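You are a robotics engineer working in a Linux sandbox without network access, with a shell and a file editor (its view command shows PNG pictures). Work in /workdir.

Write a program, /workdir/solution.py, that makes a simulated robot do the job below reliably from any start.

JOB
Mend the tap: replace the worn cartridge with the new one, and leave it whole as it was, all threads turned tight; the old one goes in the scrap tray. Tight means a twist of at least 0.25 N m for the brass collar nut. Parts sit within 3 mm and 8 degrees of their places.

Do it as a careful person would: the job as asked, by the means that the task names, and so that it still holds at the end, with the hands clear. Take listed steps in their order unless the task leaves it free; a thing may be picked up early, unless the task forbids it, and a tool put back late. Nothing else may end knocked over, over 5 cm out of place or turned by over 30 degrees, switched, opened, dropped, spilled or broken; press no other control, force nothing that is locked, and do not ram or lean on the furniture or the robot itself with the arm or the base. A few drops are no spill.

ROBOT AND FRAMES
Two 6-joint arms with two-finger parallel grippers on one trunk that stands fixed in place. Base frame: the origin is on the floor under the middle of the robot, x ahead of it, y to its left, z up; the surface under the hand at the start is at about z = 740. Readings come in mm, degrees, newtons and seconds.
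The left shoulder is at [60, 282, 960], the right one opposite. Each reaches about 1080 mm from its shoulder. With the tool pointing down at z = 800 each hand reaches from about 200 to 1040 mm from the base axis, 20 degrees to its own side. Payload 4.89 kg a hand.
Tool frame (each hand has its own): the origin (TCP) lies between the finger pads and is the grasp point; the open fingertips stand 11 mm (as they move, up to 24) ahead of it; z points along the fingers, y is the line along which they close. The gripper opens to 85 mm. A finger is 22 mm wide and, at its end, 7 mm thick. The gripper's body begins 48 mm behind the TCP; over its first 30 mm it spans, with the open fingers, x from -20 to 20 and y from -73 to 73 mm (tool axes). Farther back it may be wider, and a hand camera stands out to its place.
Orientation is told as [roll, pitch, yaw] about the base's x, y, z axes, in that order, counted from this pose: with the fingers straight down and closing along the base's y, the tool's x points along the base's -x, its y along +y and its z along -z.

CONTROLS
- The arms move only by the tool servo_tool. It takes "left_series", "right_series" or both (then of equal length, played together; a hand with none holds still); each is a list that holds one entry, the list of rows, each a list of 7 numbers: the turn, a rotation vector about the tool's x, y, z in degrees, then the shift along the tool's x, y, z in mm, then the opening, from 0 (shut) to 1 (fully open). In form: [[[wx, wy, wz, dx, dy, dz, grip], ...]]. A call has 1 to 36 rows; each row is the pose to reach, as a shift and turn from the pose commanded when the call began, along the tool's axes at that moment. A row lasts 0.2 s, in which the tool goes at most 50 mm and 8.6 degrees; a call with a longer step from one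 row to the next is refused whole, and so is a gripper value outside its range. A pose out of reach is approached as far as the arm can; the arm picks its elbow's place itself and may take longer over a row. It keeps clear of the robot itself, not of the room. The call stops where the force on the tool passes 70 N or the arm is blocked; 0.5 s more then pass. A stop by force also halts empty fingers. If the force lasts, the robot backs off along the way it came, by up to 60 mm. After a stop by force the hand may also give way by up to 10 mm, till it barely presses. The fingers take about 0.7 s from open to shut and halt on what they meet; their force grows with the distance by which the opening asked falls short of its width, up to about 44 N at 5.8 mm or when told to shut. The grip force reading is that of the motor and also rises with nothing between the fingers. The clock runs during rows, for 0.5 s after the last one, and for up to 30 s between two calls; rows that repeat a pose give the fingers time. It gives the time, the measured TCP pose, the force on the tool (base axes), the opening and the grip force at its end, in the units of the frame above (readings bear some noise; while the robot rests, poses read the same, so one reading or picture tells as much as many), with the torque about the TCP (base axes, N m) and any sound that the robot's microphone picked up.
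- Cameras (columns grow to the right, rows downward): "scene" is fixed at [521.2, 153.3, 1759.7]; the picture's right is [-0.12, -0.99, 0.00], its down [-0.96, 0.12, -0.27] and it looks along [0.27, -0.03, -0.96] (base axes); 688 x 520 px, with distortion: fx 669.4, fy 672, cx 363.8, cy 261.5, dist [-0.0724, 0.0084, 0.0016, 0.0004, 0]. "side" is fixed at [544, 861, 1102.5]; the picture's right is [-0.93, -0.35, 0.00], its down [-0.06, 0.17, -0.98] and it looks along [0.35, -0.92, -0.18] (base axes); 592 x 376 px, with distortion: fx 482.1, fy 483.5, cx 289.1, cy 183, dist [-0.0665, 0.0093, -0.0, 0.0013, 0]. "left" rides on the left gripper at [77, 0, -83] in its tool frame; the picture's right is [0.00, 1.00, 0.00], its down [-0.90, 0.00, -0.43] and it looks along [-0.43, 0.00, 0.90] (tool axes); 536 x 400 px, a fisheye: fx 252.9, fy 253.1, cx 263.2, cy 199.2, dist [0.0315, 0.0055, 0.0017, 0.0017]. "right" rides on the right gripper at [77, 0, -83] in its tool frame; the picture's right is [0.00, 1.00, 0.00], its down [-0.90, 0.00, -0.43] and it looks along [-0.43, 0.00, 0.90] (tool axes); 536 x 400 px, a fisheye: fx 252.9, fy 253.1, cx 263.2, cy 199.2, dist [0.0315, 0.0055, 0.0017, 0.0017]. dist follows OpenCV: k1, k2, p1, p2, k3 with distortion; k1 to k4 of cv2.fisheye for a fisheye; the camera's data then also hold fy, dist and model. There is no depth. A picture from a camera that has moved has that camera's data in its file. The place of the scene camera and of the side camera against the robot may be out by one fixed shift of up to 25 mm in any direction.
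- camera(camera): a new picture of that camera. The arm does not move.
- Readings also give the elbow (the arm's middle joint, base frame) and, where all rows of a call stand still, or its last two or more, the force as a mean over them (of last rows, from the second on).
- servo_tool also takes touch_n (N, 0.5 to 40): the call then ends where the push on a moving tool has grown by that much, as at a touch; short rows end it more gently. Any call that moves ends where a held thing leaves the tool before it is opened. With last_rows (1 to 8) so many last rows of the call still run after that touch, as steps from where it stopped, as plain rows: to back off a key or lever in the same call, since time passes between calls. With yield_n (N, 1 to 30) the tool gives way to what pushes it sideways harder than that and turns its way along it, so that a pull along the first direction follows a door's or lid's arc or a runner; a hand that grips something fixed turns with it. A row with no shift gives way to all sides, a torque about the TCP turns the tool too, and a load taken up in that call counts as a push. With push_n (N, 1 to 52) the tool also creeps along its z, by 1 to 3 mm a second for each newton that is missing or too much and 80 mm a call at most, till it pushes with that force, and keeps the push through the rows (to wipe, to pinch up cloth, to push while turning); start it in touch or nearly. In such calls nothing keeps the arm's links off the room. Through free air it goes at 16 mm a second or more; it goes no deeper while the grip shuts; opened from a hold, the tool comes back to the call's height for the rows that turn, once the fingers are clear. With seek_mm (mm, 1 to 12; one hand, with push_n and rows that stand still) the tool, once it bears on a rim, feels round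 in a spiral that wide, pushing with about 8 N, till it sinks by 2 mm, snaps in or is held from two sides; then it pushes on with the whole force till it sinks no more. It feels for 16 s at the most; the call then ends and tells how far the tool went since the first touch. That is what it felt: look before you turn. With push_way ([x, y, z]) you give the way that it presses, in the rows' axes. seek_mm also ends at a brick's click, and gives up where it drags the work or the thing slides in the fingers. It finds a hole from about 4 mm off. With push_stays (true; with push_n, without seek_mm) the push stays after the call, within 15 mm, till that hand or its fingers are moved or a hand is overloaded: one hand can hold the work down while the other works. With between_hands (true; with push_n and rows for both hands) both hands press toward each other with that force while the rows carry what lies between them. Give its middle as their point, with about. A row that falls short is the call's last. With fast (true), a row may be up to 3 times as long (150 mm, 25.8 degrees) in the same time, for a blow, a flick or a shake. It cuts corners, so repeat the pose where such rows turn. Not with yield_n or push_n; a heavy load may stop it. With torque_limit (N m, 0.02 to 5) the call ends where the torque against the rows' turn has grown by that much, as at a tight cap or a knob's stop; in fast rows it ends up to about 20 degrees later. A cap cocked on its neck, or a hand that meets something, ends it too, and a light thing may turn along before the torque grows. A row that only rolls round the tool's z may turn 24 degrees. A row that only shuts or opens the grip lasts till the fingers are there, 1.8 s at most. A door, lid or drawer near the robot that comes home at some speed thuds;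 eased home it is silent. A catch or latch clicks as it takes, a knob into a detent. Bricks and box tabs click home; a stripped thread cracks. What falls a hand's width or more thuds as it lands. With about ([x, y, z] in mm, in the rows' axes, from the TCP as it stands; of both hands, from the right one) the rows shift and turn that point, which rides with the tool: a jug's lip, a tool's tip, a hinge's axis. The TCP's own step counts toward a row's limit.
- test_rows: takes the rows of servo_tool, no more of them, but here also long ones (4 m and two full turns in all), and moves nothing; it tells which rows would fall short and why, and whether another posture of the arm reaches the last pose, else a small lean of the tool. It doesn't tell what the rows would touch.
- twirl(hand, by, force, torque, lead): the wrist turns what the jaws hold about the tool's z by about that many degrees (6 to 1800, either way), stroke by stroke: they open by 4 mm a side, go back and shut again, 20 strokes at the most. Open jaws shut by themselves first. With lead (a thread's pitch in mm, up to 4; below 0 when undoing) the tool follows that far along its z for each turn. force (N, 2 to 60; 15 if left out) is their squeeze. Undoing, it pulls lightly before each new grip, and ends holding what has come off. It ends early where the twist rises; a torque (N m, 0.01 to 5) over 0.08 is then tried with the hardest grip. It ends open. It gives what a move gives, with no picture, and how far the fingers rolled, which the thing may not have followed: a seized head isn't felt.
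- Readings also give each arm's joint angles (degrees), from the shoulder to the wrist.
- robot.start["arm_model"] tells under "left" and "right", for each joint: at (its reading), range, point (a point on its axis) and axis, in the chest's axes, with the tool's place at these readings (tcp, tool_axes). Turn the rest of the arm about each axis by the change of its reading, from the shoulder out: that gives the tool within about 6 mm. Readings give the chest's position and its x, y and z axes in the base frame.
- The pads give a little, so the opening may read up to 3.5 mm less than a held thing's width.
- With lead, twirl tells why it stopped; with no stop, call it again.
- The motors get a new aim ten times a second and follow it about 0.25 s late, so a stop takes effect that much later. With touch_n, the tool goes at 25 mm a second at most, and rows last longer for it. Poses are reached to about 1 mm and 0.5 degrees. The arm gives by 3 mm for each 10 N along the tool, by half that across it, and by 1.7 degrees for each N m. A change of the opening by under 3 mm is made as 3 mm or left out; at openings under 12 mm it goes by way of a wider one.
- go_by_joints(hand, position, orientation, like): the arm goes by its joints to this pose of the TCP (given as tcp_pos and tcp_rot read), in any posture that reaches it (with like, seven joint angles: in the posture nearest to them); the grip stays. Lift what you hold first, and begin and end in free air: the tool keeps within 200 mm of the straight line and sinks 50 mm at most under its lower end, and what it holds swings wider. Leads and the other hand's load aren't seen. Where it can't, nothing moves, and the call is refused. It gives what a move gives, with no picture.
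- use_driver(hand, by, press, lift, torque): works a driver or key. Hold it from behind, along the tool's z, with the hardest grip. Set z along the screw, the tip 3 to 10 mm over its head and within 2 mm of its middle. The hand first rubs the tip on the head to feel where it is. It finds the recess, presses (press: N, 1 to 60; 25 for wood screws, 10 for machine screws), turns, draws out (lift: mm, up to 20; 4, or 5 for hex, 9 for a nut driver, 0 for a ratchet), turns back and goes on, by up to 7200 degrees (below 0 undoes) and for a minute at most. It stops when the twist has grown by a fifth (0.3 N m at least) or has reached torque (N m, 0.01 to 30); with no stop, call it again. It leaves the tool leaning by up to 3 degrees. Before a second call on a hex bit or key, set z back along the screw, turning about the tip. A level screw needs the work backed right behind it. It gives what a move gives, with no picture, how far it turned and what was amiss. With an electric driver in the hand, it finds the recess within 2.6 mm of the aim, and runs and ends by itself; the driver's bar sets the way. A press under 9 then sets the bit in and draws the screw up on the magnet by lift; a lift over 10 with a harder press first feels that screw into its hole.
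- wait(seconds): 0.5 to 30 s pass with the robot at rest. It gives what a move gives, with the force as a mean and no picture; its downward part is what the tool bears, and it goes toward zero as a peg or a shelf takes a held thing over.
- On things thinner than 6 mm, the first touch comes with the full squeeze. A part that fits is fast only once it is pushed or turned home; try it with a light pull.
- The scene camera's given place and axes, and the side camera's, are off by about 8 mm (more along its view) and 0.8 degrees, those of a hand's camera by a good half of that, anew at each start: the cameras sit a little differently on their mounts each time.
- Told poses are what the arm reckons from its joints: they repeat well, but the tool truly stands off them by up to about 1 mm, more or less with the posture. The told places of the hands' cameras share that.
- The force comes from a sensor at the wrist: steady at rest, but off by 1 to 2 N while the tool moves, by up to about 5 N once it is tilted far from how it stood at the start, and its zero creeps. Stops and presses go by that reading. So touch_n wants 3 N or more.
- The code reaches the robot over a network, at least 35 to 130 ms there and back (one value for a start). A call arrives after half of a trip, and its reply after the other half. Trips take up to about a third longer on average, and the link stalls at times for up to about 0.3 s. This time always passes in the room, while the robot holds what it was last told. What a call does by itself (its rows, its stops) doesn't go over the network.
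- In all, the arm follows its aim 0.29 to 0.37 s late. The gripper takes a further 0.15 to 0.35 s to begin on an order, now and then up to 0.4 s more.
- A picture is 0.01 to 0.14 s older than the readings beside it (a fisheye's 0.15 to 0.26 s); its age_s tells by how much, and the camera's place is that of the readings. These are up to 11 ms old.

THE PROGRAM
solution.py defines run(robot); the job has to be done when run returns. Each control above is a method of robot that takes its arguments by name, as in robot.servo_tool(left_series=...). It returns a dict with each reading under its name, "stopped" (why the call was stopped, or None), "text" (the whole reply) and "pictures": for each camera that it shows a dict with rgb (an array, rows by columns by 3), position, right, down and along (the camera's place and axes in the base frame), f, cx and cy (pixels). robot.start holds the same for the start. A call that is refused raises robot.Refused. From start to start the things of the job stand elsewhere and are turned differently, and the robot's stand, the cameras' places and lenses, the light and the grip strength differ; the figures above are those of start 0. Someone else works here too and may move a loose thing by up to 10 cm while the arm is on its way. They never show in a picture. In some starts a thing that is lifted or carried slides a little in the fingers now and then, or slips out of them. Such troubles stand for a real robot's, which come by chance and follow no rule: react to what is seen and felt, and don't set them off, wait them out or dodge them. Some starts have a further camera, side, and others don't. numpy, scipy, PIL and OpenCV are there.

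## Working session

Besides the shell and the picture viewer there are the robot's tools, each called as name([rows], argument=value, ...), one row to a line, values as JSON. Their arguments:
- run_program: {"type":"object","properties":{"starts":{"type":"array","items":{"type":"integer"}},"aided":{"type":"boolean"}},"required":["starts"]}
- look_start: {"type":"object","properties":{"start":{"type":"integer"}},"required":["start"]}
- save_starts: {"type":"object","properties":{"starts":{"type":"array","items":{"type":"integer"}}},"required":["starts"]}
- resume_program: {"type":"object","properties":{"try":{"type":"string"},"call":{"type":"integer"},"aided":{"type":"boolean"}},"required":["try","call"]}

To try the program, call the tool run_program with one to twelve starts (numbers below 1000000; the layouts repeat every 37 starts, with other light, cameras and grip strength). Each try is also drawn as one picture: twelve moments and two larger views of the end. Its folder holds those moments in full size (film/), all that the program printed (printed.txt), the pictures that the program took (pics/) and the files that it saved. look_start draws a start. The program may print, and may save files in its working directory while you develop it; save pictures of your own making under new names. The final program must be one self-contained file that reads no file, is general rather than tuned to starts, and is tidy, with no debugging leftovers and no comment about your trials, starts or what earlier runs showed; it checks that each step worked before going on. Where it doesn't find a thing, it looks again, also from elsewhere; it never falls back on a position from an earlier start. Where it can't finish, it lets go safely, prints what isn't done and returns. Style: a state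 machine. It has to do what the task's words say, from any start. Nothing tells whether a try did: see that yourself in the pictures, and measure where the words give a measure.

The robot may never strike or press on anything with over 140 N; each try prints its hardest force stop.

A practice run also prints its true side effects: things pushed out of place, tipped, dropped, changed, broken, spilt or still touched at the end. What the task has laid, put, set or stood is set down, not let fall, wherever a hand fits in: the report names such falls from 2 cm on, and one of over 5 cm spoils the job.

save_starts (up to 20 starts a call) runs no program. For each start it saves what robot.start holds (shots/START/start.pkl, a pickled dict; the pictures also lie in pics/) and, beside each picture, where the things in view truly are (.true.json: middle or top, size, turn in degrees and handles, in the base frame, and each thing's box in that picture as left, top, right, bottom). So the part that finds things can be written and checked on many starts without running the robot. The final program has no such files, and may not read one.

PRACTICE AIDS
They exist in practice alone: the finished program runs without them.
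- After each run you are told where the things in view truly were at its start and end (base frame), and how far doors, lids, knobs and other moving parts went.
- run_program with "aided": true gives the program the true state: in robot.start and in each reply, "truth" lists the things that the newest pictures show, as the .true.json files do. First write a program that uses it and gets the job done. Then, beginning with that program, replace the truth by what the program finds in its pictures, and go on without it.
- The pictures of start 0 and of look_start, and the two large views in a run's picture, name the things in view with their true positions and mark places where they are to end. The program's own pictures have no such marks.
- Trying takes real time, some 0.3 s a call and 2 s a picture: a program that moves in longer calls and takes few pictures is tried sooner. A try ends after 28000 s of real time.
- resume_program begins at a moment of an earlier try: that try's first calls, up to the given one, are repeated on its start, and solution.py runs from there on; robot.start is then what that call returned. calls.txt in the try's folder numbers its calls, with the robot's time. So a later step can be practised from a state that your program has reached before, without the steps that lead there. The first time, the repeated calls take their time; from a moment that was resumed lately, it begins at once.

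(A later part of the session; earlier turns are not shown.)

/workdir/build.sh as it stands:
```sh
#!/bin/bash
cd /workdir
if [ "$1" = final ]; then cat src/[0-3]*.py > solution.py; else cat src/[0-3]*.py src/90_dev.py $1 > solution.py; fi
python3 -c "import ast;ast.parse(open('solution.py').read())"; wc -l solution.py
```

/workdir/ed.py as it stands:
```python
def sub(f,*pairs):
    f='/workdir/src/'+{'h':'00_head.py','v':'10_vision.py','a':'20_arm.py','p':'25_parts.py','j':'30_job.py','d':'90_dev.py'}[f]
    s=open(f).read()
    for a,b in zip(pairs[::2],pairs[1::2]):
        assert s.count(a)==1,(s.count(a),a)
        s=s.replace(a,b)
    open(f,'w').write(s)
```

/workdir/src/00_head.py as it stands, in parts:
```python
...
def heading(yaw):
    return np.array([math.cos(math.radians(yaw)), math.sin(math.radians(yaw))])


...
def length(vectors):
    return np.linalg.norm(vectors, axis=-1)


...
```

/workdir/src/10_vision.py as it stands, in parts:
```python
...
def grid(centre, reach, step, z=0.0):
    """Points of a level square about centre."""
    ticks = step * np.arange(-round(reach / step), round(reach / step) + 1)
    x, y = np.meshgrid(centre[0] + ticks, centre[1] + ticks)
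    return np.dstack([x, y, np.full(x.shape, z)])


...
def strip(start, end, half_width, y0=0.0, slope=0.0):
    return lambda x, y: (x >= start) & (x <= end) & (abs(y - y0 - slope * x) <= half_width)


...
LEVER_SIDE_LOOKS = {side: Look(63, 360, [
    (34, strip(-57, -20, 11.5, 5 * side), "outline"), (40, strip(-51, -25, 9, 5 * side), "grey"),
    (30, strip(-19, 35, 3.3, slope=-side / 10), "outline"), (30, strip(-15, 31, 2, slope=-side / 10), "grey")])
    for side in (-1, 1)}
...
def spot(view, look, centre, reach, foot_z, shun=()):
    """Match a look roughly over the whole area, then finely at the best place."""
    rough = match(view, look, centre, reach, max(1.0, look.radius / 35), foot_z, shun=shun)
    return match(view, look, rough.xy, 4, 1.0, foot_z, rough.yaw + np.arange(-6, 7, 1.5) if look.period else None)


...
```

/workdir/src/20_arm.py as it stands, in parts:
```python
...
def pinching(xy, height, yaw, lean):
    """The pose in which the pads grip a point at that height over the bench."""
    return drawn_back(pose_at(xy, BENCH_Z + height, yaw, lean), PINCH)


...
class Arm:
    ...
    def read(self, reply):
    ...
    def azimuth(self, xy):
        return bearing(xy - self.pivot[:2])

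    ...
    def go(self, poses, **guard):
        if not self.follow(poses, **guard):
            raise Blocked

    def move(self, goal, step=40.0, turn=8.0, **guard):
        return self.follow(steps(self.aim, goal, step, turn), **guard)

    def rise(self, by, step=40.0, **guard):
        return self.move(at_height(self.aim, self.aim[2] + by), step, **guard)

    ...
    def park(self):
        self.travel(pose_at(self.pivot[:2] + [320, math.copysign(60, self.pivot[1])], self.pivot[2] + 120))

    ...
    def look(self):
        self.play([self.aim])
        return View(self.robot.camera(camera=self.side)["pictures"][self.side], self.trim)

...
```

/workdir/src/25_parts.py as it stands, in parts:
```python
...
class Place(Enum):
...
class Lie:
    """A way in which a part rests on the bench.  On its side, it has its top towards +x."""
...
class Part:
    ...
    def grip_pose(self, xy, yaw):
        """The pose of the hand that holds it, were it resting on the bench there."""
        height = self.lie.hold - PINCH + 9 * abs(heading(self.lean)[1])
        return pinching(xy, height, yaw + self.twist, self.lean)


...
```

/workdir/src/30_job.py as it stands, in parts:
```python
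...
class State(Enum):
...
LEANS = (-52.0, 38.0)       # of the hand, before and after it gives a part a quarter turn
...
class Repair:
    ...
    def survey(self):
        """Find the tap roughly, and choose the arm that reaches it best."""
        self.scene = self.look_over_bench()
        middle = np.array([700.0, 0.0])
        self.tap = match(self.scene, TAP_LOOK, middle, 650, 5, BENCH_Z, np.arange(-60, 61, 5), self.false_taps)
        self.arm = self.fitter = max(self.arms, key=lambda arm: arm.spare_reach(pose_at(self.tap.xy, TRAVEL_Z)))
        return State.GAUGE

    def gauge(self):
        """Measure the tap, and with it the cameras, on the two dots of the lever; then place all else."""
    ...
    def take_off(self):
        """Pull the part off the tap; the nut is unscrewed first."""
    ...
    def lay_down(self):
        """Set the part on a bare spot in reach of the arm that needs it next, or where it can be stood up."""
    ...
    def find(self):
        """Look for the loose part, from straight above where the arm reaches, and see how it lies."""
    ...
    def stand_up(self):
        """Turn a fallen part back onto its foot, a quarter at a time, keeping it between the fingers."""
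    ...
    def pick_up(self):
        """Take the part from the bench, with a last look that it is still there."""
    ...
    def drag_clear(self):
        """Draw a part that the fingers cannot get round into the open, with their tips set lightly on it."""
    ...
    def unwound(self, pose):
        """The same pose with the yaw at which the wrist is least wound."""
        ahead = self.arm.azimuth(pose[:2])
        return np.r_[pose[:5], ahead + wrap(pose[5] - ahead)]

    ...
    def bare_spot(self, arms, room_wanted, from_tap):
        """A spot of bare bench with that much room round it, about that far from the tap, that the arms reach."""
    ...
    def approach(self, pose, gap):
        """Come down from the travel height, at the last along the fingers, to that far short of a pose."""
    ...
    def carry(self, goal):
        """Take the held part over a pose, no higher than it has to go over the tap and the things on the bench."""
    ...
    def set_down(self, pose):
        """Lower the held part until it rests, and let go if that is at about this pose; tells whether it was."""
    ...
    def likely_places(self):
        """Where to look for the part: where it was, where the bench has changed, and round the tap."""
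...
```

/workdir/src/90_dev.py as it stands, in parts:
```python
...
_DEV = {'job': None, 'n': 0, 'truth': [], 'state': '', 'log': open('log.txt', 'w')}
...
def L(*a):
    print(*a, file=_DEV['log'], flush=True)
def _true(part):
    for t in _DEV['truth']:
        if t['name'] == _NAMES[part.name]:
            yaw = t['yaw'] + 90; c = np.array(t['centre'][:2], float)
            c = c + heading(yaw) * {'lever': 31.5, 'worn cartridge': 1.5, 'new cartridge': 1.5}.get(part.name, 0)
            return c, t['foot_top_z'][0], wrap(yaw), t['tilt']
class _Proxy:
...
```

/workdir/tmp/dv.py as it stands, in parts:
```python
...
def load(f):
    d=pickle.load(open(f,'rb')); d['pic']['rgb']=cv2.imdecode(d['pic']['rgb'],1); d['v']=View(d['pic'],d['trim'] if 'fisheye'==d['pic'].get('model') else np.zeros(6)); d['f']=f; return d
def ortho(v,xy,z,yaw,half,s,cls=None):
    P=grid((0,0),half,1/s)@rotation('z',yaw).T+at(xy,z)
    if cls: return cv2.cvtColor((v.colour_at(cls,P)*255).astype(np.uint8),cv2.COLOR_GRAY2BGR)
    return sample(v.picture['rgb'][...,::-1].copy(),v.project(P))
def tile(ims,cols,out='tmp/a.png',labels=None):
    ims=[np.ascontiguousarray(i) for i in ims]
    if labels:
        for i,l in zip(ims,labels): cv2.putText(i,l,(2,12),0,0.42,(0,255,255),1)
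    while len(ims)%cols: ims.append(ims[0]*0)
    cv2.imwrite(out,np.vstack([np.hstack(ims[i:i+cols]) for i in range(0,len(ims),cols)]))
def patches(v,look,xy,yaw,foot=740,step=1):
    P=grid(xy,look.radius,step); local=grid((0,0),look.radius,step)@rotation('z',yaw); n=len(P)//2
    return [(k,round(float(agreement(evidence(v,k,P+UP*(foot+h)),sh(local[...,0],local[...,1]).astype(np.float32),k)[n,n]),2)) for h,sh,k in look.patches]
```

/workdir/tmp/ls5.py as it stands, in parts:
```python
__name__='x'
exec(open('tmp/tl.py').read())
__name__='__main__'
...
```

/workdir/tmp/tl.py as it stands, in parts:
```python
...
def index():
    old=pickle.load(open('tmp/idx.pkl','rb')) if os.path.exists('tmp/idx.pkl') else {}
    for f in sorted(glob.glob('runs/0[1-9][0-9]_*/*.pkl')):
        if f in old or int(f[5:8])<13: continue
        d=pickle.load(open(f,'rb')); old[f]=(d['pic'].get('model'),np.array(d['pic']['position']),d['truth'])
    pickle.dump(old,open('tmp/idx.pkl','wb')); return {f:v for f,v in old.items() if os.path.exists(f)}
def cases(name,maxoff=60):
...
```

```bash
cd /workdir && python3 - <<'E'
from ed import sub
sub('v','''    (30, strip(-19, 35, 3.3, slope=-side / 10), "outline"), (30, strip(-15, 31, 2, slope=-side / 10), "grey")])
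    for side in (-1, 1)}
''','''    (34, strip(-56, -53, 10, 5 * side), "outline"), (30, strip(-21, -18, 5, 11 * side), "outline"),
    (30, strip(-19, 35, 3.3, slope=-side / 10), "outline"), (30, strip(-15, 31, 2, slope=-side / 10), "grey")],
    gain=2.4) for side in (-1, 1)}
''','''    patches: list

''','''    patches: list
    gain: float = 1.0       # makes up for patches that never agree fully

''','score = allowed.astype(np.float32)','score = look.gain * allowed.astype(np.float32)')
E
cat > exp13.py <<'E'
def run(robot):
    job=_DEV['job']=Repair(_Proxy(robot)); job.survey(); job.gauge(); arm=job.arm
    def tell(w): tr=_true(job.part); L('EXP',job.part.name.split()[0],w,tr and ('tilt',tr[3],'foot',tr[1]),'lie',job.part.lies.index(job.part.lie),_DEV['n'])
    def right(part):
        for _ in range(6):
            st=job.find(); tell('found '+st.name)
            if part.lie is part.upright: return
            if st is State.STAND_UP: job.stand_up()
            else:
                if job.pick_up() is State.DRAG_CLEAR: job.drag_clear()
                if part.place is Place.HAND: job.lay_down()
    part=job.part=job.lever; job.goal=Place.TAP; job.choices=1; up=part.upright
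    try:
      job.take_off()
      for kind in ('side+','flip','side-'):
        xy=job.bare_spot([job.arm],150,330); yaw=job.arm.azimuth(xy)+math.copysign(90,-job.arm.pivot[1])
        off={'flip':180,'side+':22,'side-':-22}[kind]
        pose=job.unwound(part.grip_pose(xy,yaw+off)); job.carry(pose); job.set_down(pose); part.xy,part.yaw=xy,yaw+off
        def knock(turns,width,shift=0,turn=0):
            part.xy=part.xy+shift*heading(part.yaw); part.yaw+=turn
            part.lie=Lie(up.look,up.height,width,up.hold,turns=turns); job.stand_up(); part.lie=up
        if kind=='flip': knock(((0,19,60),(9,60,15)),27,-38,180)
        else: knock(((0,15,22),),44,0,-off)
        tell(kind); job.turning_spot=None; right(part)
        job.pick_up()
    except (Dropped,Blocked,Stuck) as e:
        tell('EXC '+repr(e))
    job.arm.park()
E
./build.sh exp13.py
```

```text
1425 solution.py
```

run_program(starts=[12,13,34,21], aided=true)

```text
start 12: the program ran to its end; ended at 520 s after 223 calls; force stops 0; side effects: mixer lever is still touched; picture: runs/021_start12/film.png
truly, at the start (base frame, mm): new cartridge middle [714.0, 40.0, 775.0], turned 1.0 degrees; chrome dome cover middle [886.0, 82.0, 844.0], turned -92.0 degrees; chrome tap lever middle [855.0, 83.0, 875.0], turned -92.0 degrees; scrap tray inside top [794.0, -200.0, 744.0], turned 178.0 degrees; scrap tray middle [794.0, -200.0, 751.0], turned 178.0 degrees
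truly, at the end (base frame, mm): new cartridge middle [714.0, 40.0, 775.0], turned 1.0 degrees; red stop ring middle [886.0, 82.0, 849.0], turned -92.0 degrees; chrome dome cover middle [886.0, 82.0, 844.0], turned -92.0 degrees; chrome tap lever middle [348.0, 480.0, 1069.0], turned -90.0 degrees; worn cartridge middle [885.0, 82.0, 841.0], turned -92.0 degrees; scrap tray inside top [794.0, -200.0, 744.0], turned 178.0 degrees

start 13: the program ran to its end; ended at 1441 s after 599 calls; force stops 0; side effects: none; picture: runs/021_start13/film.png
truly, at the start (base frame, mm): new cartridge middle [737.0, 114.0, 775.0], turned 66.0 degrees; chrome dome cover middle [723.0, 278.0, 844.0], turned -85.0 degrees; chrome tap lever middle [692.0, 276.0, 875.0], turned -85.0 degrees; scrap tray inside top [652.0, -77.0, 744.0], turned -57.0 degrees; scrap tray middle [652.0, -77.0, 751.0], turned -57.0 degrees
truly, at the end (base frame, mm): new cartridge middle [737.0, 114.0, 775.0], turned 66.0 degrees; red stop ring middle [723.0, 278.0, 849.0], turned -85.0 degrees; chrome dome cover middle [723.0, 278.0, 844.0], turned -85.0 degrees; chrome tap lever middle [762.0, 531.0, 751.0], turned -153.0 degrees; worn cartridge middle [722.0, 278.0, 841.0], turned -85.0 degrees; scrap tray inside top [652.0, -77.0, 744.0], turned -57.0 degrees

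start 34: the program ran to its end; ended at 1258 s after 499 calls; force stops 0; side effects: mixer lever is still touched; picture: runs/021_start34/film.png
truly, at the start (base frame, mm): new cartridge middle [766.0, -232.0, 775.0], turned 123.0 degrees; chrome dome cover middle [748.0, -73.0, 844.0], turned -102.0 degrees; chrome tap lever middle [717.0, -67.0, 875.0], turned -102.0 degrees; scrap tray inside top [642.0, -359.0, 744.0], turned -73.0 degrees; scrap tray middle [642.0, -359.0, 751.0], turned -73.0 degrees
truly, at the end (base frame, mm): new cartridge middle [766.0, -232.0, 775.0], turned 123.0 degrees; red stop ring middle [748.0, -73.0, 849.0], turned -102.0 degrees; chrome dome cover middle [748.0, -73.0, 844.0], turned -102.0 degrees; chrome tap lever middle [348.0, -479.0, 1069.0], turned -92.0 degrees; worn cartridge middle [747.0, -73.0, 841.0], turned -102.0 degrees; scrap tray inside top [642.0, -359.0, 744.0], turned -73.0 degrees; scrap tray middle [642.0, -359.0, 751.0], turned -73.0 degrees

start 21: the program ran to its end; ended at 1218 s after 490 calls; force stops 0; side effects: mixer lever is still touched; picture: runs/021_start21/film.png
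truly, at the start (base frame, mm): new cartridge middle [816.0, -49.0, 775.0], turned -12.0 degrees; chrome dome cover middle [820.0, 68.0, 844.0], turned -98.0 degrees; chrome tap lever middle [788.0, 72.0, 875.0], turned -98.0 degrees; scrap tray inside top [700.0, -164.0, 744.0], turned 96.0 degrees; scrap tray middle [700.0, -164.0, 751.0], turned 96.0 degrees
truly, at the end (base frame, mm): new cartridge middle [816.0, -49.0, 775.0], turned -12.0 degrees; red stop ring middle [820.0, 68.0, 849.0], turned -98.0 degrees; chrome dome cover middle [820.0, 68.0, 844.0], turned -98.0 degrees; chrome tap lever middle [375.0, 480.0, 1067.0], turned -90.0 degrees; worn cartridge middle [818.0, 68.0, 841.0], turned -98.0 degrees; scrap tray inside top [700.0, -164.0, 744.0], turned 96.0 degrees
```

```bash
cd /workdir && for s in 12 13 34 21; do echo $s; grep EXP runs/021_start$s/log.txt | cut -c10-90; done
```

```text
12
 side+ ('tilt', 0, 'foot', 740.0) lie 0 53
 found PICK_UP ('tilt', 0, 'foot', 740.0) lie 0 57
 flip ('tilt', 177, 'foot', 734.0) lie 0 88
 found PICK_UP ('tilt', 177, 'foot', 734.0) lie 1 140
 found STAND_UP ('tilt', 177, 'foot', 734.0) lie 1 159
 found PICK_UP ('tilt', 0, 'foot', 740.0) lie 0 182
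 side- ('tilt', 0, 'foot', 740.0) lie 0 205
 found PICK_UP ('tilt', 0, 'foot', 740.0) lie 0 212
13
 side+ ('tilt', 0, 'foot', 740.0) lie 0 52
 found PICK_UP ('tilt', 0, 'foot', 740.0) lie 0 56
 flip ('tilt', 177, 'foot', 734.0) lie 0 87
 found PICK_UP ('tilt', 177, 'foot', 734.0) lie 1 94
 found STAND_UP ('tilt', 177, 'foot', 734.0) lie 1 113
 found PICK_UP ('tilt', 177, 'foot', 734.0) lie 1 215
 found STAND_UP ('tilt', 177, 'foot', 734.0) lie 1 233
 found PICK_UP ('tilt', 177, 'foot', 734.0) lie 1 329
 found STAND_UP ('tilt', 177, 'foot', 734.0) lie 1 347
 side- ('tilt', 177, 'foot', 734.0) lie 0 387
 found PICK_UP ('tilt', 177, 'foot', 734.0) lie 1 398
 found STAND_UP ('tilt', 177, 'foot', 734.0) lie 1 416
 found PICK_UP ('tilt', 177, 'foot', 734.0) lie 1 509
 found STAND_UP ('tilt', 177, 'foot', 734.0) lie 1 527
 found PICK_UP ('tilt', 177, 'foot', 734.0) lie 1 553
 found STAND_UP ('tilt', 177, 'foot', 734.0) lie 1 571
34
 side+ ('tilt', 0, 'foot', 740.0) lie 0 54
 found PICK_UP ('tilt', 0, 'foot', 740.0) lie 0 58
 flip ('tilt', 177, 'foot', 734.0) lie 0 90
 found PICK_UP ('tilt', 177, 'foot', 734.0) lie 1 97
 found STAND_UP ('tilt', 177, 'foot', 734.0) lie 1 115
 found PICK_UP ('tilt', 177, 'foot', 734.0) lie 1 211
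 found STAND_UP ('tilt', 177, 'foot', 734.0) lie 1 229
 found PICK_UP ('tilt', 177, 'foot', 734.0) lie 1 320
 found STAND_UP ('tilt', 177, 'foot', 734.0) lie 1 338
 side- ('tilt', 177, 'foot', 734.0) lie 0 378
 found PICK_UP ('tilt', 177, 'foot', 734.0) lie 1 447
 found STAND_UP ('tilt', 177, 'foot', 734.0) lie 1 465
 found PICK_UP ('tilt', 0, 'foot', 740.0) lie 0 488
21
 side+ ('tilt', 0, 'foot', 740.0) lie 0 52
 found PICK_UP ('tilt', 0, 'foot', 740.0) lie 0 56
 flip ('tilt', 177, 'foot', 734.0) lie 0 87
 found PICK_UP ('tilt', 177, 'foot', 734.0) lie 1 98
 found STAND_UP ('tilt', 177, 'foot', 734.0) lie 1 117
 found PICK_UP ('tilt', 177, 'foot', 734.0) lie 1 143
 found STAND_UP ('tilt', 177, 'foot', 734.0) lie 1 161
 found PICK_UP ('tilt', 177, 'foot', 734.0) lie 1 187
 found STAND_UP ('tilt', 177, 'foot', 734.0) lie 1 205
 side- ('tilt', 177, 'foot', 734.0) lie 0 245
 found PICK_UP ('tilt', 177, 'foot', 734.0) lie 3 311
 found PICK_UP ('tilt', 177, 'foot', 734.0) lie 1 376
 found STAND_UP ('tilt', 177, 'foot', 734.0) lie 1 394
 found PICK_UP ('tilt', 177, 'foot', 734.0) lie 1 420
 found STAND_UP ('tilt', 177, 'foot', 734.0) lie 1 438
 found PICK_UP ('tilt', 177, 'foot', 734.0) lie 1 464
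```

```bash
cd /workdir && ./ln 021_start13 92 142; echo; ./ln 021_start12 158 182 | grep -v spot
```

```text
 spot ['LEVER_LOOK'] (xy=([751.85, 614.67]), yaw=(124.5), score=0.32)
 spot ['LEVER_FLIPPED_LOOK'] (xy=([714.85, 651.67]), yaw=(111.0), score=1.06)
 spot [] (xy=([707.65, 650.87]), yaw=(103.5), score=0.38)
 spot [] (xy=([722.05, 656.27]), yaw=(117.0), score=0.40)
 plan_grip [714.85 651.67 764.5 0. 0. 111. ]
 match ['LEVER_FLIPPED_LOOK'] (xy=([714.85, 652.67]), yaw=(111.0), score=0.44)
101 pick_up<right [715.3 651.6 764.3] [ -0.1 -0.1 111. ] F [0 0 0] w 47.6 | x26.6 y0.1 h30.3 yaw0 tilt177 foot734 
102 open_to<grip [715.3 651.6 764.3] [ -0.1 -0.1 111. ] F [0 0 0] w 27.5 | x26.6 y0.1 h30.3 yaw0 tilt177 foot734 
 way_out [0. 0.]
103 rise<pick_up [715.1 651.4 779.9] [ -0.1 -0.1 111. ] F [ 1 0 -2] w 27.5 | x26.7 y-0.2 h30.9 yaw0 tilt177 foot749 
== LAY_DOWN lever
 bare_spot [723.33 608.03]
104 carry<lay_down [722.9 611.1 849.3] [ 0.1 -0.2 -58.9] F [ 1 0 -1] w 27.5 | x25.8 y-0.0 h30.3 yaw-0 tilt177 foot819 
105 carry<lay_down [723.3 607.7 849.5] [ 0.1 -0.3 -74.4] F [ 0 0 -1] w 27.5 | x26.0 y0.4 h30.5 yaw0 tilt177 foot819 
106 set_down<lay_down [723.3 608.1 785.3] [ 0.1 -0.3 -74.3] F [ 1 0 -1] w 27.5 | x25.5 y0.5 h30.3 yaw0 tilt177 foot755 
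107 feel_down<set_down [723.4 608.2 764.4] [ 0.1 -0.2 -74.3] F [0 0 1] w 27.5 | x25.5 y0.4 h30.4 yaw0 tilt177 foot734 TOUCH 
108 open_to<set_down [723.4 608.2 764.4] [ 0.1 -0.2 -74.3] F [0 0 0] w 47.3 | x25.5 y0.4 h30.4 yaw0 tilt177 foot734 
109 set_down<lay_down [723.1 608.4 798.7] [ 0.1 -0.2 -74.3] F [ 0 -1 0] w 47.3 | x25.8 y0.6 h64.7 yaw0 tilt177 foot734 
== FIND lever
 spot ['LEVER_LOOK'] (xy=([734.33, 566.03]), yaw=(1.5), score=0.38)
 spot ['LEVER_FLIPPED_LOOK'] (xy=([725.33, 608.03]), yaw=(-72.0), score=0.87)
 spot [] (xy=([729.13, 617.23]), yaw=(-84.0), score=0.31)
 spot [] (xy=([730.93, 608.43]), yaw=(-58.5), score=0.34)
EXP lever found STAND_UP ('tilt', 177, 'foot', 734.0) lie 1 113
== STAND_UP lever
118 stand_up<right [729.4 596.5 764.5] [ 0.1 51.8 -71.9] F [0 0 0] w 47.3 | x12.5 y-2.8 h30.5 yaw-2 tilt177 foot734 
119 open_to<grip [729.3 596.2 764.8] [ 0.2 51.8 -71.9] F [-1 0 0] w 26.9 | x12.6 y-1.1 h30.8 yaw-1 tilt177 foot734 
120 rise<stand_up [729.1 596.4 776.4] [ 0.2 51.7 -71.9] F [ 0 0 -2] w 26.9 | x11.9 y-0.6 h31.4 yaw-1 tilt177 foot745 
121 stand_up<right [722.6 617.9 824.4] [ 0. -38.1 -72. ] F [0 0 0] w 26.9 | x44.2 y0.5 h73.4 yaw0 tilt92 foot751 
122 feel_down<stand_up [722.9 617.2 812.8] [ 0. -38.1 -72. ] F [ 0 -1 2] w 26.9 | x44.4 y0.1 h72.8 yaw0 tilt92 foot740 TOUCH 
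123 open_to<stand_up [722.9 617.2 812.8] [ 0. -38.1 -72. ] F [0 0 1] w 30.8 | x42.2 y-0.2 h72.8 yaw0 tilt90 foot740 
124 stand_up<right [732.7 587.3 809.9] [ 0. 51.8 -71.9] F [0 1 0] w 30.8 | x10.7 y-0.3 h69.9 yaw-0 tilt90 foot740 
125 stand_up<right [732.6 587.2 809.6] [ 0. 51.8 -71.9] F [0 1 0] w 30.8 | x10.6 y-0.2 h69.6 yaw-0 tilt90 foot740 
126 open_to<grip [732.6 587.2 809.7] [ -0.1 51.8 -71.9] F [0 0 0] w 27.2 | x10.6 y-0.2 h69.7 yaw-0 tilt90 foot740 
127 rise<stand_up [732. 587.8 821.2] [ -0.1 51.7 -71.9] F [ 0 1 -2] w 27.2 | x10.1 y-0.4 h70.2 yaw-0 tilt90 foot751 
128 stand_up<right [724.7 613. 802.7] [ 0.6 -38.6 -72.5] F [-10 1 44] w 28.1 | x42.0 y0.4 h62.7 yaw0 tilt73 foot740 
129 feel_down<stand_up [726.4 613.7 802.6] [ 0.6 -38.7 -72.5] F [ 0 -1 5] w 28.1 | x42.8 y0.5 h62.6 yaw0 tilt73 foot740 TOUCH 
130 open_to<stand_up [726.4 613.8 802.6] [ 0.6 -38.7 -72.5] F [0 0 1] w 30.8 | x122.3 y0.1 h68.6 yaw2 tilt177 foot734 
131 open_to<stand_up [726.4 613.8 802.5] [ 0.6 -38.7 -72.5] F [0 0 1] w 46.8 | x122.3 y0.1 h68.5 yaw2 tilt177 foot734 
132 stand_up<right [711.9 655.4 856.1] [ 0.6 -38.7 -72.5] F [ 0 -1 0] w 46.8 | x166.3 y1.4 h122.1 yaw2 tilt177 foot734 
== FIND lever
 spot ['LEVER_LOOK'] (xy=([758.33, 492.03]), yaw=(-91.5), score=0.41)
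 spot ['LEVER_FLIPPED_LOOK'] (xy=([755.38, 521.28]), yaw=(-70.5), score=0.86)
 spot [] (xy=([759.53, 537.63]), yaw=(-75.0), score=0.46)
 spot [] (xy=([866.93, 468.43]), yaw=(-102.0), score=0.38)
 spot ['LEVER_LOOK'] (xy=([767.38, 479.28]), yaw=(13.5), score=0.31)
 spot ['LEVER_FLIPPED_LOOK'] (xy=([756.27, 521.28]), yaw=(-69.0), score=0.75)
 spot [] (xy=([678.78, 385.28]), yaw=(93.0), score=0.42)
 spot [] (xy=([874.38, 500.68]), yaw=(-94.5), score=0.54)

EXP lever found STAND_UP ('tilt', 177, 'foot', 734.0) lie 1 159
== STAND_UP lever
164 stand_up<right [569. -65.3 764.5] [ -0.3 51.9 -133.8] F [-1 0 2] w 47.3 | x15.0 y0.4 h30.5 yaw2 tilt177 foot734 
165 open_to<grip [568.2 -65.4 764.7] [ -0.3 51.9 -133.8] F [-2 0 1] w 27.2 | x14.4 y0.9 h30.7 yaw2 tilt177 foot734 
166 rise<stand_up [568.6 -65.2 776.2] [ -0.3 51.8 -133.7] F [-1 1 0] w 27.2 | x14.8 y0.7 h30.2 yaw2 tilt177 foot746 
167 stand_up<right [583.8 -49.8 825. ] [ -0.1 -37.9 -133.5] F [-1 1 -3] w 27.2 | x44.2 y0.2 h71.0 yaw0 tilt89 foot754 
168 feel_down<stand_up [583.3 -49.7 810.9] [ -0.1 -37.9 -133.6] F [-1 0 -1] w 27.2 | x44.6 y0.0 h70.9 yaw1 tilt90 foot740 TOUCH 
169 open_to<stand_up [583.3 -49.7 810.9] [ 0. -37.9 -133.6] F [-1 1 -1] w 31.1 | x44.6 y0.0 h70.9 yaw1 tilt90 foot740 
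170 stand_up<right [562. -71.8 809.9] [ 0. 52.2 -133.4] F [-1 0 2] w 31.1 | x14.0 y0.1 h69.9 yaw0 tilt90 foot740 
171 stand_up<right [562.1 -71.7 809.9] [ 0. 52.2 -133.4] F [-1 0 2] w 31.1 | x14.1 y0.1 h69.9 yaw0 tilt90 foot740 
172 open_to<grip [562.1 -71.8 810. ] [ 0. 52.2 -133.3] F [-1 0 2] w 27.7 | x14.0 y0.0 h70.0 yaw0 tilt90 foot740 
173 rise<stand_up [562.2 -71.6 821.4] [ 0. 52.1 -133.4] F [-1 1 1] w 27.7 | x14.2 y0.1 h70.4 yaw0 tilt90 foot751 
174 stand_up<right [581.9 -53.7 800.5] [ 0.8 -39. -133.9] F [-3 10 36] w 28.0 | x44.4 y-0.0 h60.5 yaw-0 tilt63 foot740 
175 feel_down<stand_up [581.6 -53.8 799. ] [ 0.9 -39.3 -134. ] F [-2 1 -1] w 28.0 | x44.1 y0.2 h59.0 yaw0 tilt63 foot740 TOUCH 
176 open_to<stand_up [582. -53.4 799.4] [ 0.9 -39.3 -134. ] F [0 2 0] w 31.1 | x28.4 y0.3 h59.4 yaw1 tilt42 foot740 
177 open_to<stand_up [581.6 -53.5 798.3] [ 0.9 -39.3 -133.9] F [-1 1 -1] w 47.3 | x-0.4 y-0.8 h58.3 yaw12 tilt0 foot740 
178 stand_up<right [611.9 -20.9 853. ] [ 1. -39.3 -133.9] F [-1 1 -2] w 47.3 | x44.1 y0.0 h113.0 yaw12 tilt0 foot740 
== FIND lever
 trace_upright ['DOT_EDGES'] (xy=([582.35, -53.33]), yaw=(-122.51), score=1.0)
 plan_grip [ 582.35 -53.33 765. 0. 0. -122.51]
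```

```bash
cd /workdir && python3 - <<'E'
from ed import sub
sub('j','''            heights = np.linspace(before, after, len(swing)) + 12
            arm.go([pinching(xy, height, start[5], lean) for height, lean in zip(heights, swing)])
''','''            arm.go([pinching(xy, 12 + heading(lean - LEANS[0]) @ (before, after), start[5], lean) for lean in swing])
''','''        for xy in self.likely_places():
''','''        for count, xy in enumerate(self.likely_places()):
''','(0.5 if as_left else 0.8):','(0.5 if as_left else 0.78 - 0.012 * count):')
E
python3 - <<'E'
s=open('/workdir/exp13.py').read()
s=s.replace("off={'flip':180,'side+':22,'side-':-22}[kind]","off=180").replace("else: knock(((0,15,22),),44,0,-off)","""else:
            knock(((0,19,60),),27,-38,180); a=job.arm; sg=1 if kind=='side+' else -1; a.opening=0
            way=sg*heading(part.yaw+90); job.approach(job.unwound(pinching(part.xy-45*way,75,part.yaw+90,0)),0); a.move(a.aim+np.r_[60*way,0,0,0,0],8.0); a.move(a.aim); a.rise(60)""")
open('/workdir/exp13.py','w').write(s)
E
./build.sh exp13.py
```

```text
1426 solution.py
```

run_program(starts=[12,13,34,21], aided=true)

```text
start 12: the program ran to its end; ended at 1069 s after 498 calls; force stops 0; side effects: none; picture: runs/022_start12/film.png
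truly, at the start (base frame, mm): new cartridge middle [714.0, 40.0, 775.0], turned 1.0 degrees; chrome dome cover middle [886.0, 82.0, 844.0], turned -92.0 degrees; chrome tap lever middle [855.0, 83.0, 875.0], turned -92.0 degrees; scrap tray inside top [794.0, -200.0, 744.0], turned 178.0 degrees; scrap tray middle [794.0, -200.0, 751.0], turned 178.0 degrees
truly, at the end (base frame, mm): new cartridge middle [714.0, 40.0, 775.0], turned 1.0 degrees; red stop ring middle [886.0, 82.0, 849.0], turned -92.0 degrees; chrome dome cover middle [886.0, 82.0, 844.0], turned -92.0 degrees; chrome tap lever middle [597.0, -152.0, 758.0], turned 96.0 degrees; worn cartridge middle [885.0, 82.0, 841.0], turned -92.0 degrees; scrap tray inside top [794.0, -200.0, 744.0], turned 178.0 degrees

start 13: the program ran to its end; ended at 754 s after 378 calls; force stops 1, the hardest at 70 N; side effects: none; picture: runs/022_start13/film.png
truly, at the start (base frame, mm): new cartridge middle [737.0, 114.0, 775.0], turned 66.0 degrees; chrome dome cover middle [723.0, 278.0, 844.0], turned -85.0 degrees; chrome tap lever middle [692.0, 276.0, 875.0], turned -85.0 degrees; scrap tray inside top [652.0, -77.0, 744.0], turned -57.0 degrees; scrap tray middle [652.0, -77.0, 751.0], turned -57.0 degrees
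truly, at the end (base frame, mm): new cartridge middle [737.0, 114.0, 775.0], turned 66.0 degrees; red stop ring middle [723.0, 278.0, 849.0], turned -85.0 degrees; chrome dome cover middle [723.0, 278.0, 844.0], turned -85.0 degrees; chrome tap lever middle [649.0, 589.0, 754.0], turned -144.0 degrees; worn cartridge middle [722.0, 278.0, 841.0], turned -85.0 degrees; scrap tray inside top [652.0, -77.0, 744.0], turned -57.0 degrees

start 34: the program ran to its end; ended at 307 s after 138 calls; force stops 0; side effects: none; picture: runs/022_start34/film.png
truly, at the start (base frame, mm): new cartridge middle [766.0, -232.0, 775.0], turned 123.0 degrees; chrome dome cover middle [748.0, -73.0, 844.0], turned -102.0 degrees; chrome tap lever middle [717.0, -67.0, 875.0], turned -102.0 degrees; scrap tray inside top [642.0, -359.0, 744.0], turned -73.0 degrees; scrap tray middle [642.0, -359.0, 751.0], turned -73.0 degrees
truly, at the end (base frame, mm): new cartridge middle [766.0, -232.0, 775.0], turned 123.0 degrees; red stop ring middle [748.0, -73.0, 849.0], turned -102.0 degrees; chrome dome cover middle [748.0, -73.0, 844.0], turned -102.0 degrees; chrome tap lever middle [451.0, 147.0, 758.0], turned 48.0 degrees; worn cartridge middle [747.0, -73.0, 841.0], turned -102.0 degrees; scrap tray inside top [642.0, -359.0, 744.0], turned -73.0 degrees

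start 21: the program ran to its end; ended at 1138 s after 505 calls; force stops 0; side effects: none; picture: runs/022_start21/film.png
truly, at the start (base frame, mm): new cartridge middle [816.0, -49.0, 775.0], turned -12.0 degrees; chrome dome cover middle [820.0, 68.0, 844.0], turned -98.0 degrees; chrome tap lever middle [788.0, 72.0, 875.0], turned -98.0 degrees; scrap tray inside top [700.0, -164.0, 744.0], turned 96.0 degrees; scrap tray middle [700.0, -164.0, 751.0], turned 96.0 degrees
truly, at the end (base frame, mm): new cartridge middle [816.0, -49.0, 775.0], turned -12.0 degrees; red stop ring middle [820.0, 68.0, 849.0], turned -98.0 degrees; chrome dome cover middle [820.0, 68.0, 844.0], turned -98.0 degrees; chrome tap lever middle [894.0, 332.0, 758.0], turned 132.0 degrees; worn cartridge middle [818.0, 68.0, 841.0], turned -98.0 degrees; scrap tray inside top [700.0, -164.0, 744.0], turned 96.0 degrees
```

```bash
cd /workdir && for s in 12 13 34 21; do echo $s; grep EXP runs/022_start$s/log.txt | cut -c10-90; done
```

```text
12
 side+ ('tilt', 90, 'foot', 730.0) lie 0 62
 found PICK_UP ('tilt', 90, 'foot', 730.0) lie 2 95
 found PICK_UP ('tilt', 90, 'foot', 730.0) lie 2 109
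 found PICK_UP ('tilt', 90, 'foot', 730.0) lie 2 122
 found PICK_UP ('tilt', 90, 'foot', 730.0) lie 2 136
 found PICK_UP ('tilt', 90, 'foot', 730.0) lie 2 149
 found PICK_UP ('tilt', 90, 'foot', 730.0) lie 2 163
 flip ('tilt', 90, 'foot', 730.0) lie 0 198
 found PICK_UP ('tilt', 90, 'foot', 730.0) lie 2 260
 found PICK_UP ('tilt', 90, 'foot', 730.0) lie 2 270
 found PICK_UP ('tilt', 90, 'foot', 730.0) lie 2 284
 found PICK_UP ('tilt', 90, 'foot', 730.0) lie 2 298
 found PICK_UP ('tilt', 90, 'foot', 730.0) lie 2 311
 found PICK_UP ('tilt', 90, 'foot', 730.0) lie 2 325
 side- ('tilt', 90, 'foot', 730.0) lie 0 364
 found PICK_UP ('tilt', 90, 'foot', 730.0) lie 2 416
 found PICK_UP ('tilt', 90, 'foot', 730.0) lie 2 430
 found PICK_UP ('tilt', 90, 'foot', 730.0) lie 2 444
 found PICK_UP ('tilt', 90, 'foot', 730.0) lie 2 454
 found PICK_UP ('tilt', 90, 'foot', 730.0) lie 2 468
 found PICK_UP ('tilt', 90, 'foot', 730.0) lie 2 478
13
 side+ ('tilt', 90, 'foot', 730.0) lie 0 61
 found PICK_UP ('tilt', 90, 'foot', 730.0) lie 2 81
 found PICK_UP ('tilt', 90, 'foot', 730.0) lie 2 95
 found PICK_UP ('tilt', 90, 'foot', 730.0) lie 2 105
 found PICK_UP ('tilt', 90, 'foot', 730.0) lie 2 119
 found PICK_UP ('tilt', 90, 'foot', 730.0) lie 2 132
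 found PICK_UP ('tilt', 90, 'foot', 730.0) lie 2 144
 flip ('tilt', 90, 'foot', 730.0) lie 0 180
 found PICK_UP ('tilt', 90, 'foot', 730.0) lie 2 191
 found PICK_UP ('tilt', 90, 'foot', 730.0) lie 2 203
 found PICK_UP ('tilt', 90, 'foot', 730.0) lie 2 216
 found PICK_UP ('tilt', 90, 'foot', 730.0) lie 2 229
 found PICK_UP ('tilt', 90, 'foot', 730.0) lie 2 241
 found PICK_UP ('tilt', 90, 'foot', 730.0) lie 2 255
 side- ('tilt', 90, 'foot', 730.0) lie 0 288
 found PICK_UP ('tilt', 90, 'foot', 730.0) lie 2 299
 found PICK_UP ('tilt', 90, 'foot', 730.0) lie 2 314
 found PICK_UP ('tilt', 177, 'foot', 734.0) lie 1 326
 found STAND_UP ('tilt', 177, 'foot', 734.0) lie 1 344
 found PICK_UP ('tilt', 0, 'foot', 740.0) lie 0 370
34
 side+ ('tilt', 90, 'foot', 730.0) lie 0 62
 EXC Stuck('the lever is not to be found') ('tilt', 90, 'foot', 730.0) lie 0 136
21
 side+ ('tilt', 90, 'foot', 730.0) lie 0 61
 found PICK_UP ('tilt', 90, 'foot', 730.0) lie 2 84
 found PICK_UP ('tilt', 90, 'foot', 730.0) lie 2 98
 found PICK_UP ('tilt', 90, 'foot', 730.0) lie 2 111
 found PICK_UP ('tilt', 90, 'foot', 730.0) lie 2 125
 found PICK_UP ('tilt', 90, 'foot', 730.0) lie 2 138
 found PICK_UP ('tilt', 90, 'foot', 730.0) lie 2 152
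 flip ('tilt', 90, 'foot', 730.0) lie 0 187
 found PICK_UP ('tilt', 90, 'foot', 730.0) lie 2 238
 found PICK_UP ('tilt', 90, 'foot', 730.0) lie 2 251
 found PICK_UP ('tilt', 90, 'foot', 730.0) lie 2 265
 found PICK_UP ('tilt', 90, 'foot', 730.0) lie 2 278
 found PICK_UP ('tilt', 90, 'foot', 730.0) lie 2 292
 found PICK_UP ('tilt', 90, 'foot', 730.0) lie 2 305
 side- ('tilt', 90, 'foot', 730.0) lie 0 350
 found PICK_UP ('tilt', 90, 'foot', 730.0) lie 2 401
 found PICK_UP ('tilt', 90, 'foot', 730.0) lie 2 415
 found PICK_UP ('tilt', 90, 'foot', 730.0) lie 2 429
 found PICK_UP ('tilt', 90, 'foot', 730.0) lie 2 449
 found PICK_UP ('tilt', 90, 'foot', 730.0) lie 2 468
 found PICK_UP ('tilt', 90, 'foot', 730.0) lie 2 481
```

```bash
cd /workdir && ./ln 022_start13 78 112 | head -50; ./ln 022_start12 92 108 | head -20;  ./ln 022_start34 62 75 | head; grep -c . runs/022_start13/log.txt; grep -i "70 N\|force on" runs/022_start13/log.txt | head -3 | cut -c1-300
```

```text
 spot ['LEVER_LOOK'] (xy=([662.77, 11.99]), yaw=(-154.5), score=0.43)
 spot ['LEVER_FLIPPED_LOOK'] (xy=([632.88, -29.47]), yaw=(-148.5), score=0.20)
 spot [] (xy=([855.17, 188.79]), yaw=(85.5), score=0.25)
 spot [] (xy=([704.57, -39.01]), yaw=(111.0), score=0.14)
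 plan_grip [821.71 592.75 770. 0. 0. 18. ]
 match [] (xy=([822.71, 593.75]), yaw=(18.0), score=0.63)
 88 pick_up<right [821.9 592.5 769.8] [ 0. -0.2 18.1] F [1 0 0] w 28.1 | x-6.1 y-33.8 h39.8 yaw-94 tilt90 foot730 
 89 open_to<grip [821.9 592.5 769.8] [ 0. -0.2 18.1] F [0 0 1] w 10.9 | x-4.8 y-34.9 h39.8 yaw-91 tilt91 foot730 
 90 open_to<pick_up [821.9 592.5 769.8] [ 0. -0.2 18.1] F [0 0 1] w 28.4 | x-7.8 y-35.6 h39.8 yaw-96 tilt90 foot730 
 91 pick_up<right [821.5 592.4 839.6] [ 0. -0.2 18.1] F [0 0 0] w 28.4 | x-7.4 y-35.7 h109.6 yaw-96 tilt90 foot730 
== FIND lever
 spot ['LEVER_LOOK'] (xy=([786.71, 571.75]), yaw=(-13.5), score=0.37)
 spot ['LEVER_FLIPPED_LOOK'] (xy=([825.48, 585.21]), yaw=(21.0), score=0.18)
 spot [] (xy=([824.71, 591.95]), yaw=(16.5), score=0.64)
 spot [] (xy=([824.51, 588.15]), yaw=(33.0), score=0.23)
 plan_grip [816.13 589.41 772.34 0. -35. 16.5 ]
 match [] (xy=([794.71, 585.95]), yaw=(16.5), score=0.39)
== FIND lever
 spot ['LEVER_LOOK'] (xy=([785.71, 571.95]), yaw=(-7.5), score=0.36)
 spot ['LEVER_FLIPPED_LOOK'] (xy=([820.71, 583.29]), yaw=(24.0), score=0.15)
 spot [] (xy=([821.71, 590.95]), yaw=(15.0), score=0.72)
 spot [] (xy=([824.71, 588.15]), yaw=(31.5), score=0.23)
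 plan_grip [821.71 590.95 770. 0. 0. 15. ]
 match [] (xy=([823.71, 591.95]), yaw=(15.0), score=0.64)
112 pick_up<right [821.5 590.8 769.7] [-0.1 0. 14.9] F [1 0 0] w 28.4 | x-5.0 y-34.5 h39.7 yaw-93 tilt90 foot730 
 spot ['LEVER_LOOK'] (xy=([823. , 77.11]), yaw=(-7.5), score=0.35)
 spot ['LEVER_FLIPPED_LOOK'] (xy=([813.58, 98.69]), yaw=(175.5), score=0.32)
 spot [] (xy=([811.2 , 104.11]), yaw=(1.5), score=0.42)
 spot [] (xy=([817.6 , 100.31]), yaw=(-177.0), score=0.39)
 plan_grip [ 615.57 -151.59 770. 0. 0. -43.5 ]
 match [] (xy=([ 614.57, -151.59]), yaw=(-43.5), score=0.75)
102 pick_up<right [ 615.5 -151.7 770.1] [ 0. 0.2 -43.5] F [0 1 0] w 28.0 | x-9.4 y-35.4 h40.1 yaw-92 tilt90 foot730 
103 open_to<grip [ 615.5 -151.8 770.1] [ 0. 0.2 -43.5] F [ 0 1 -1] w 10.4 | x-9.6 y-36.0 h40.1 yaw-92 tilt91 foot730 
104 open_to<pick_up [ 615.5 -151.7 770.1] [ 0. 0.2 -43.5] F [ 0 1 -1] w 28.3 | x-12.3 y-35.9 h40.1 yaw-96 tilt90 foot730 
105 pick_up<right [ 615.4 -151.8 840.5] [ 0. 0.1 -43.5] F [0 1 0] w 28.3 | x-12.3 y-35.7 h110.5 yaw-96 tilt90 foot730 
== FIND lever
 spot ['LEVER_LOOK'] (xy=([ 593.57, -139.59]), yaw=(-22.5), score=0.35)
 spot ['LEVER_FLIPPED_LOOK'] (xy=([ 614.46, -152.71]), yaw=(-42.0), score=0.27)
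 spot [] (xy=([ 613.77, -151.59]), yaw=(-46.5), score=0.75)
 spot [] (xy=([ 481.37, -177.79]), yaw=(88.5), score=0.22)
 plan_grip [ 607.61 -145.1 772.34 0. -35. -46.5 ]
 62 rise [498.8 193.5 890.5] [ 0. 0.1 -128.3] F [0 0 0] w 0.0 | x64.1 y-40.1 h160.5 yaw-94 tilt90 foot730 
EXP lever side+ ('tilt', 90, 'foot', 730.0) lie 0 62
== FIND lever
 spot ['LEVER_LOOK'] (xy=([477.37, 182.23]), yaw=(124.5), score=0.51)
 spot ['LEVER_FLIPPED_LOOK'] (xy=([401.89, 296.63]), yaw=(78.0), score=0.24)
 spot [] (xy=([451.57, 142.23]), yaw=(-129.0), score=0.68)
 spot [] (xy=([391.17, 157.63]), yaw=(78.0), score=0.37)
 spot ['LEVER_LOOK'] (xy=([466.57, 176.23]), yaw=(22.5), score=0.33)
 spot ['LEVER_FLIPPED_LOOK'] (xy=([317.69, 218.66]), yaw=(16.5), score=0.20)
 spot [] (xy=([362.37, 224.03]), yaw=(-180.0), score=0.23)
616
138 t269 l press<drag_clear {'push_n': 6.0} [787.  591.9 808.9] [ 0.1 -0.1  0. ] F [0 0 1] Tz 0.0 w 0.0 | part x41.9 y-35.0 h78.9 yaw-81 tilt90 foot730 stopped in row 3 (left hand): the force on the tool passed its limit at 70 N (the readings are from after the stop) 
```

```bash
cd /workdir && cat > tmp/ls6.py <<'E'
__name__='x'
exec(open('tmp/tl.py').read())
ims=[];lab=[]
for f,t,off in cases('lever',45):
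    if not 45<t['tilt']<135: continue
    d=load(f); c=np.array(t['centre'][:2])
    S={k:spot(d['v'],lk,c,15,740) for k,lk in LEVER_SIDE_LOOKS.items()}; k=max(S,key=lambda k:S[k].score); s=S[k]
    print(f[5:20],k,[round(s.score,2) for s in S.values()],int(length(s.xy-c)),[a for _,a in patches(d['v'],LEVER_SIDE_LOOKS[k],s.xy,s.yaw)])
    im=np.ascontiguousarray(ortho(d['v'],s.xy,772,s.yaw,66,3)); g=grid((0,0),66,1/3)
    for h,sh,kind in LEVER_SIDE_LOOKS[k].patches[0:5:4]:
        m=sh(g[...,0],g[...,1]).astype(np.uint8); im[((cv2.dilate(m,None)-m)>0)&((np.indices(m.shape).sum(0)%6)<2)]=(255,255,0)
    ims.append(im[120:280]); lab.append(f[5:20])
tile(ims,3,labels=lab)
E
python3 tmp/ls6.py
```

```text
015_start11/037 1 [0.26, 0.68] 9 [0.77, 0.96, 0.79, 0.3, 0.77, 0.94]
015_start9/038_ -1 [0.79, 0.37] 6 [0.48, 0.9, 0.72, 0.8, 0.98, 0.83]
017_start13/076 -1 [0.05, 0.02] 18 [0.2, 0.16, 0.09, 0.56, 0.11, 0.33]
017_start34/077 -1 [0.1, 0.05] 18 [0.22, 0.4, 0.1, 0.73, 0.21, 0.29]
022_start12/079 -1 [0.75, 0.24] 8 [0.85, 0.94, 0.9, 0.39, 0.75, 0.82]
022_start12/378 -1 [0.62, 0.19] 9 [0.57, 0.94, 0.87, 0.3, 0.79, 0.91]
022_start13/068 -1 [0.7, 0.26] 3 [0.54, 0.86, 0.55, 0.69, 0.86, 0.96]
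022_start13/132 -1 [0.68, 0.21] 7 [0.67, 0.95, 0.56, 0.41, 0.93, 0.97]
022_start13/144 -1 [0.8, 0.32] 4 [0.66, 0.89, 0.62, 0.64, 0.91, 0.99]
022_start13/191 -1 [0.88, 0.3] 6 [0.82, 0.96, 0.64, 0.59, 0.96, 0.99]
022_start13/229 -1 [0.79, 0.23] 5 [0.71, 0.91, 0.65, 0.66, 0.78, 0.95]
022_start21/084 -1 [0.69, 0.23] 3 [0.64, 0.76, 0.63, 0.61, 0.83, 0.89]
022_start21/111 -1 [0.74, 0.27] 5 [0.59, 0.8, 0.75, 0.62, 0.85, 0.88]
022_start21/305 -1 [0.75, 0.21] 5 [0.8, 0.82, 0.81, 0.58, 0.73, 0.76]
```

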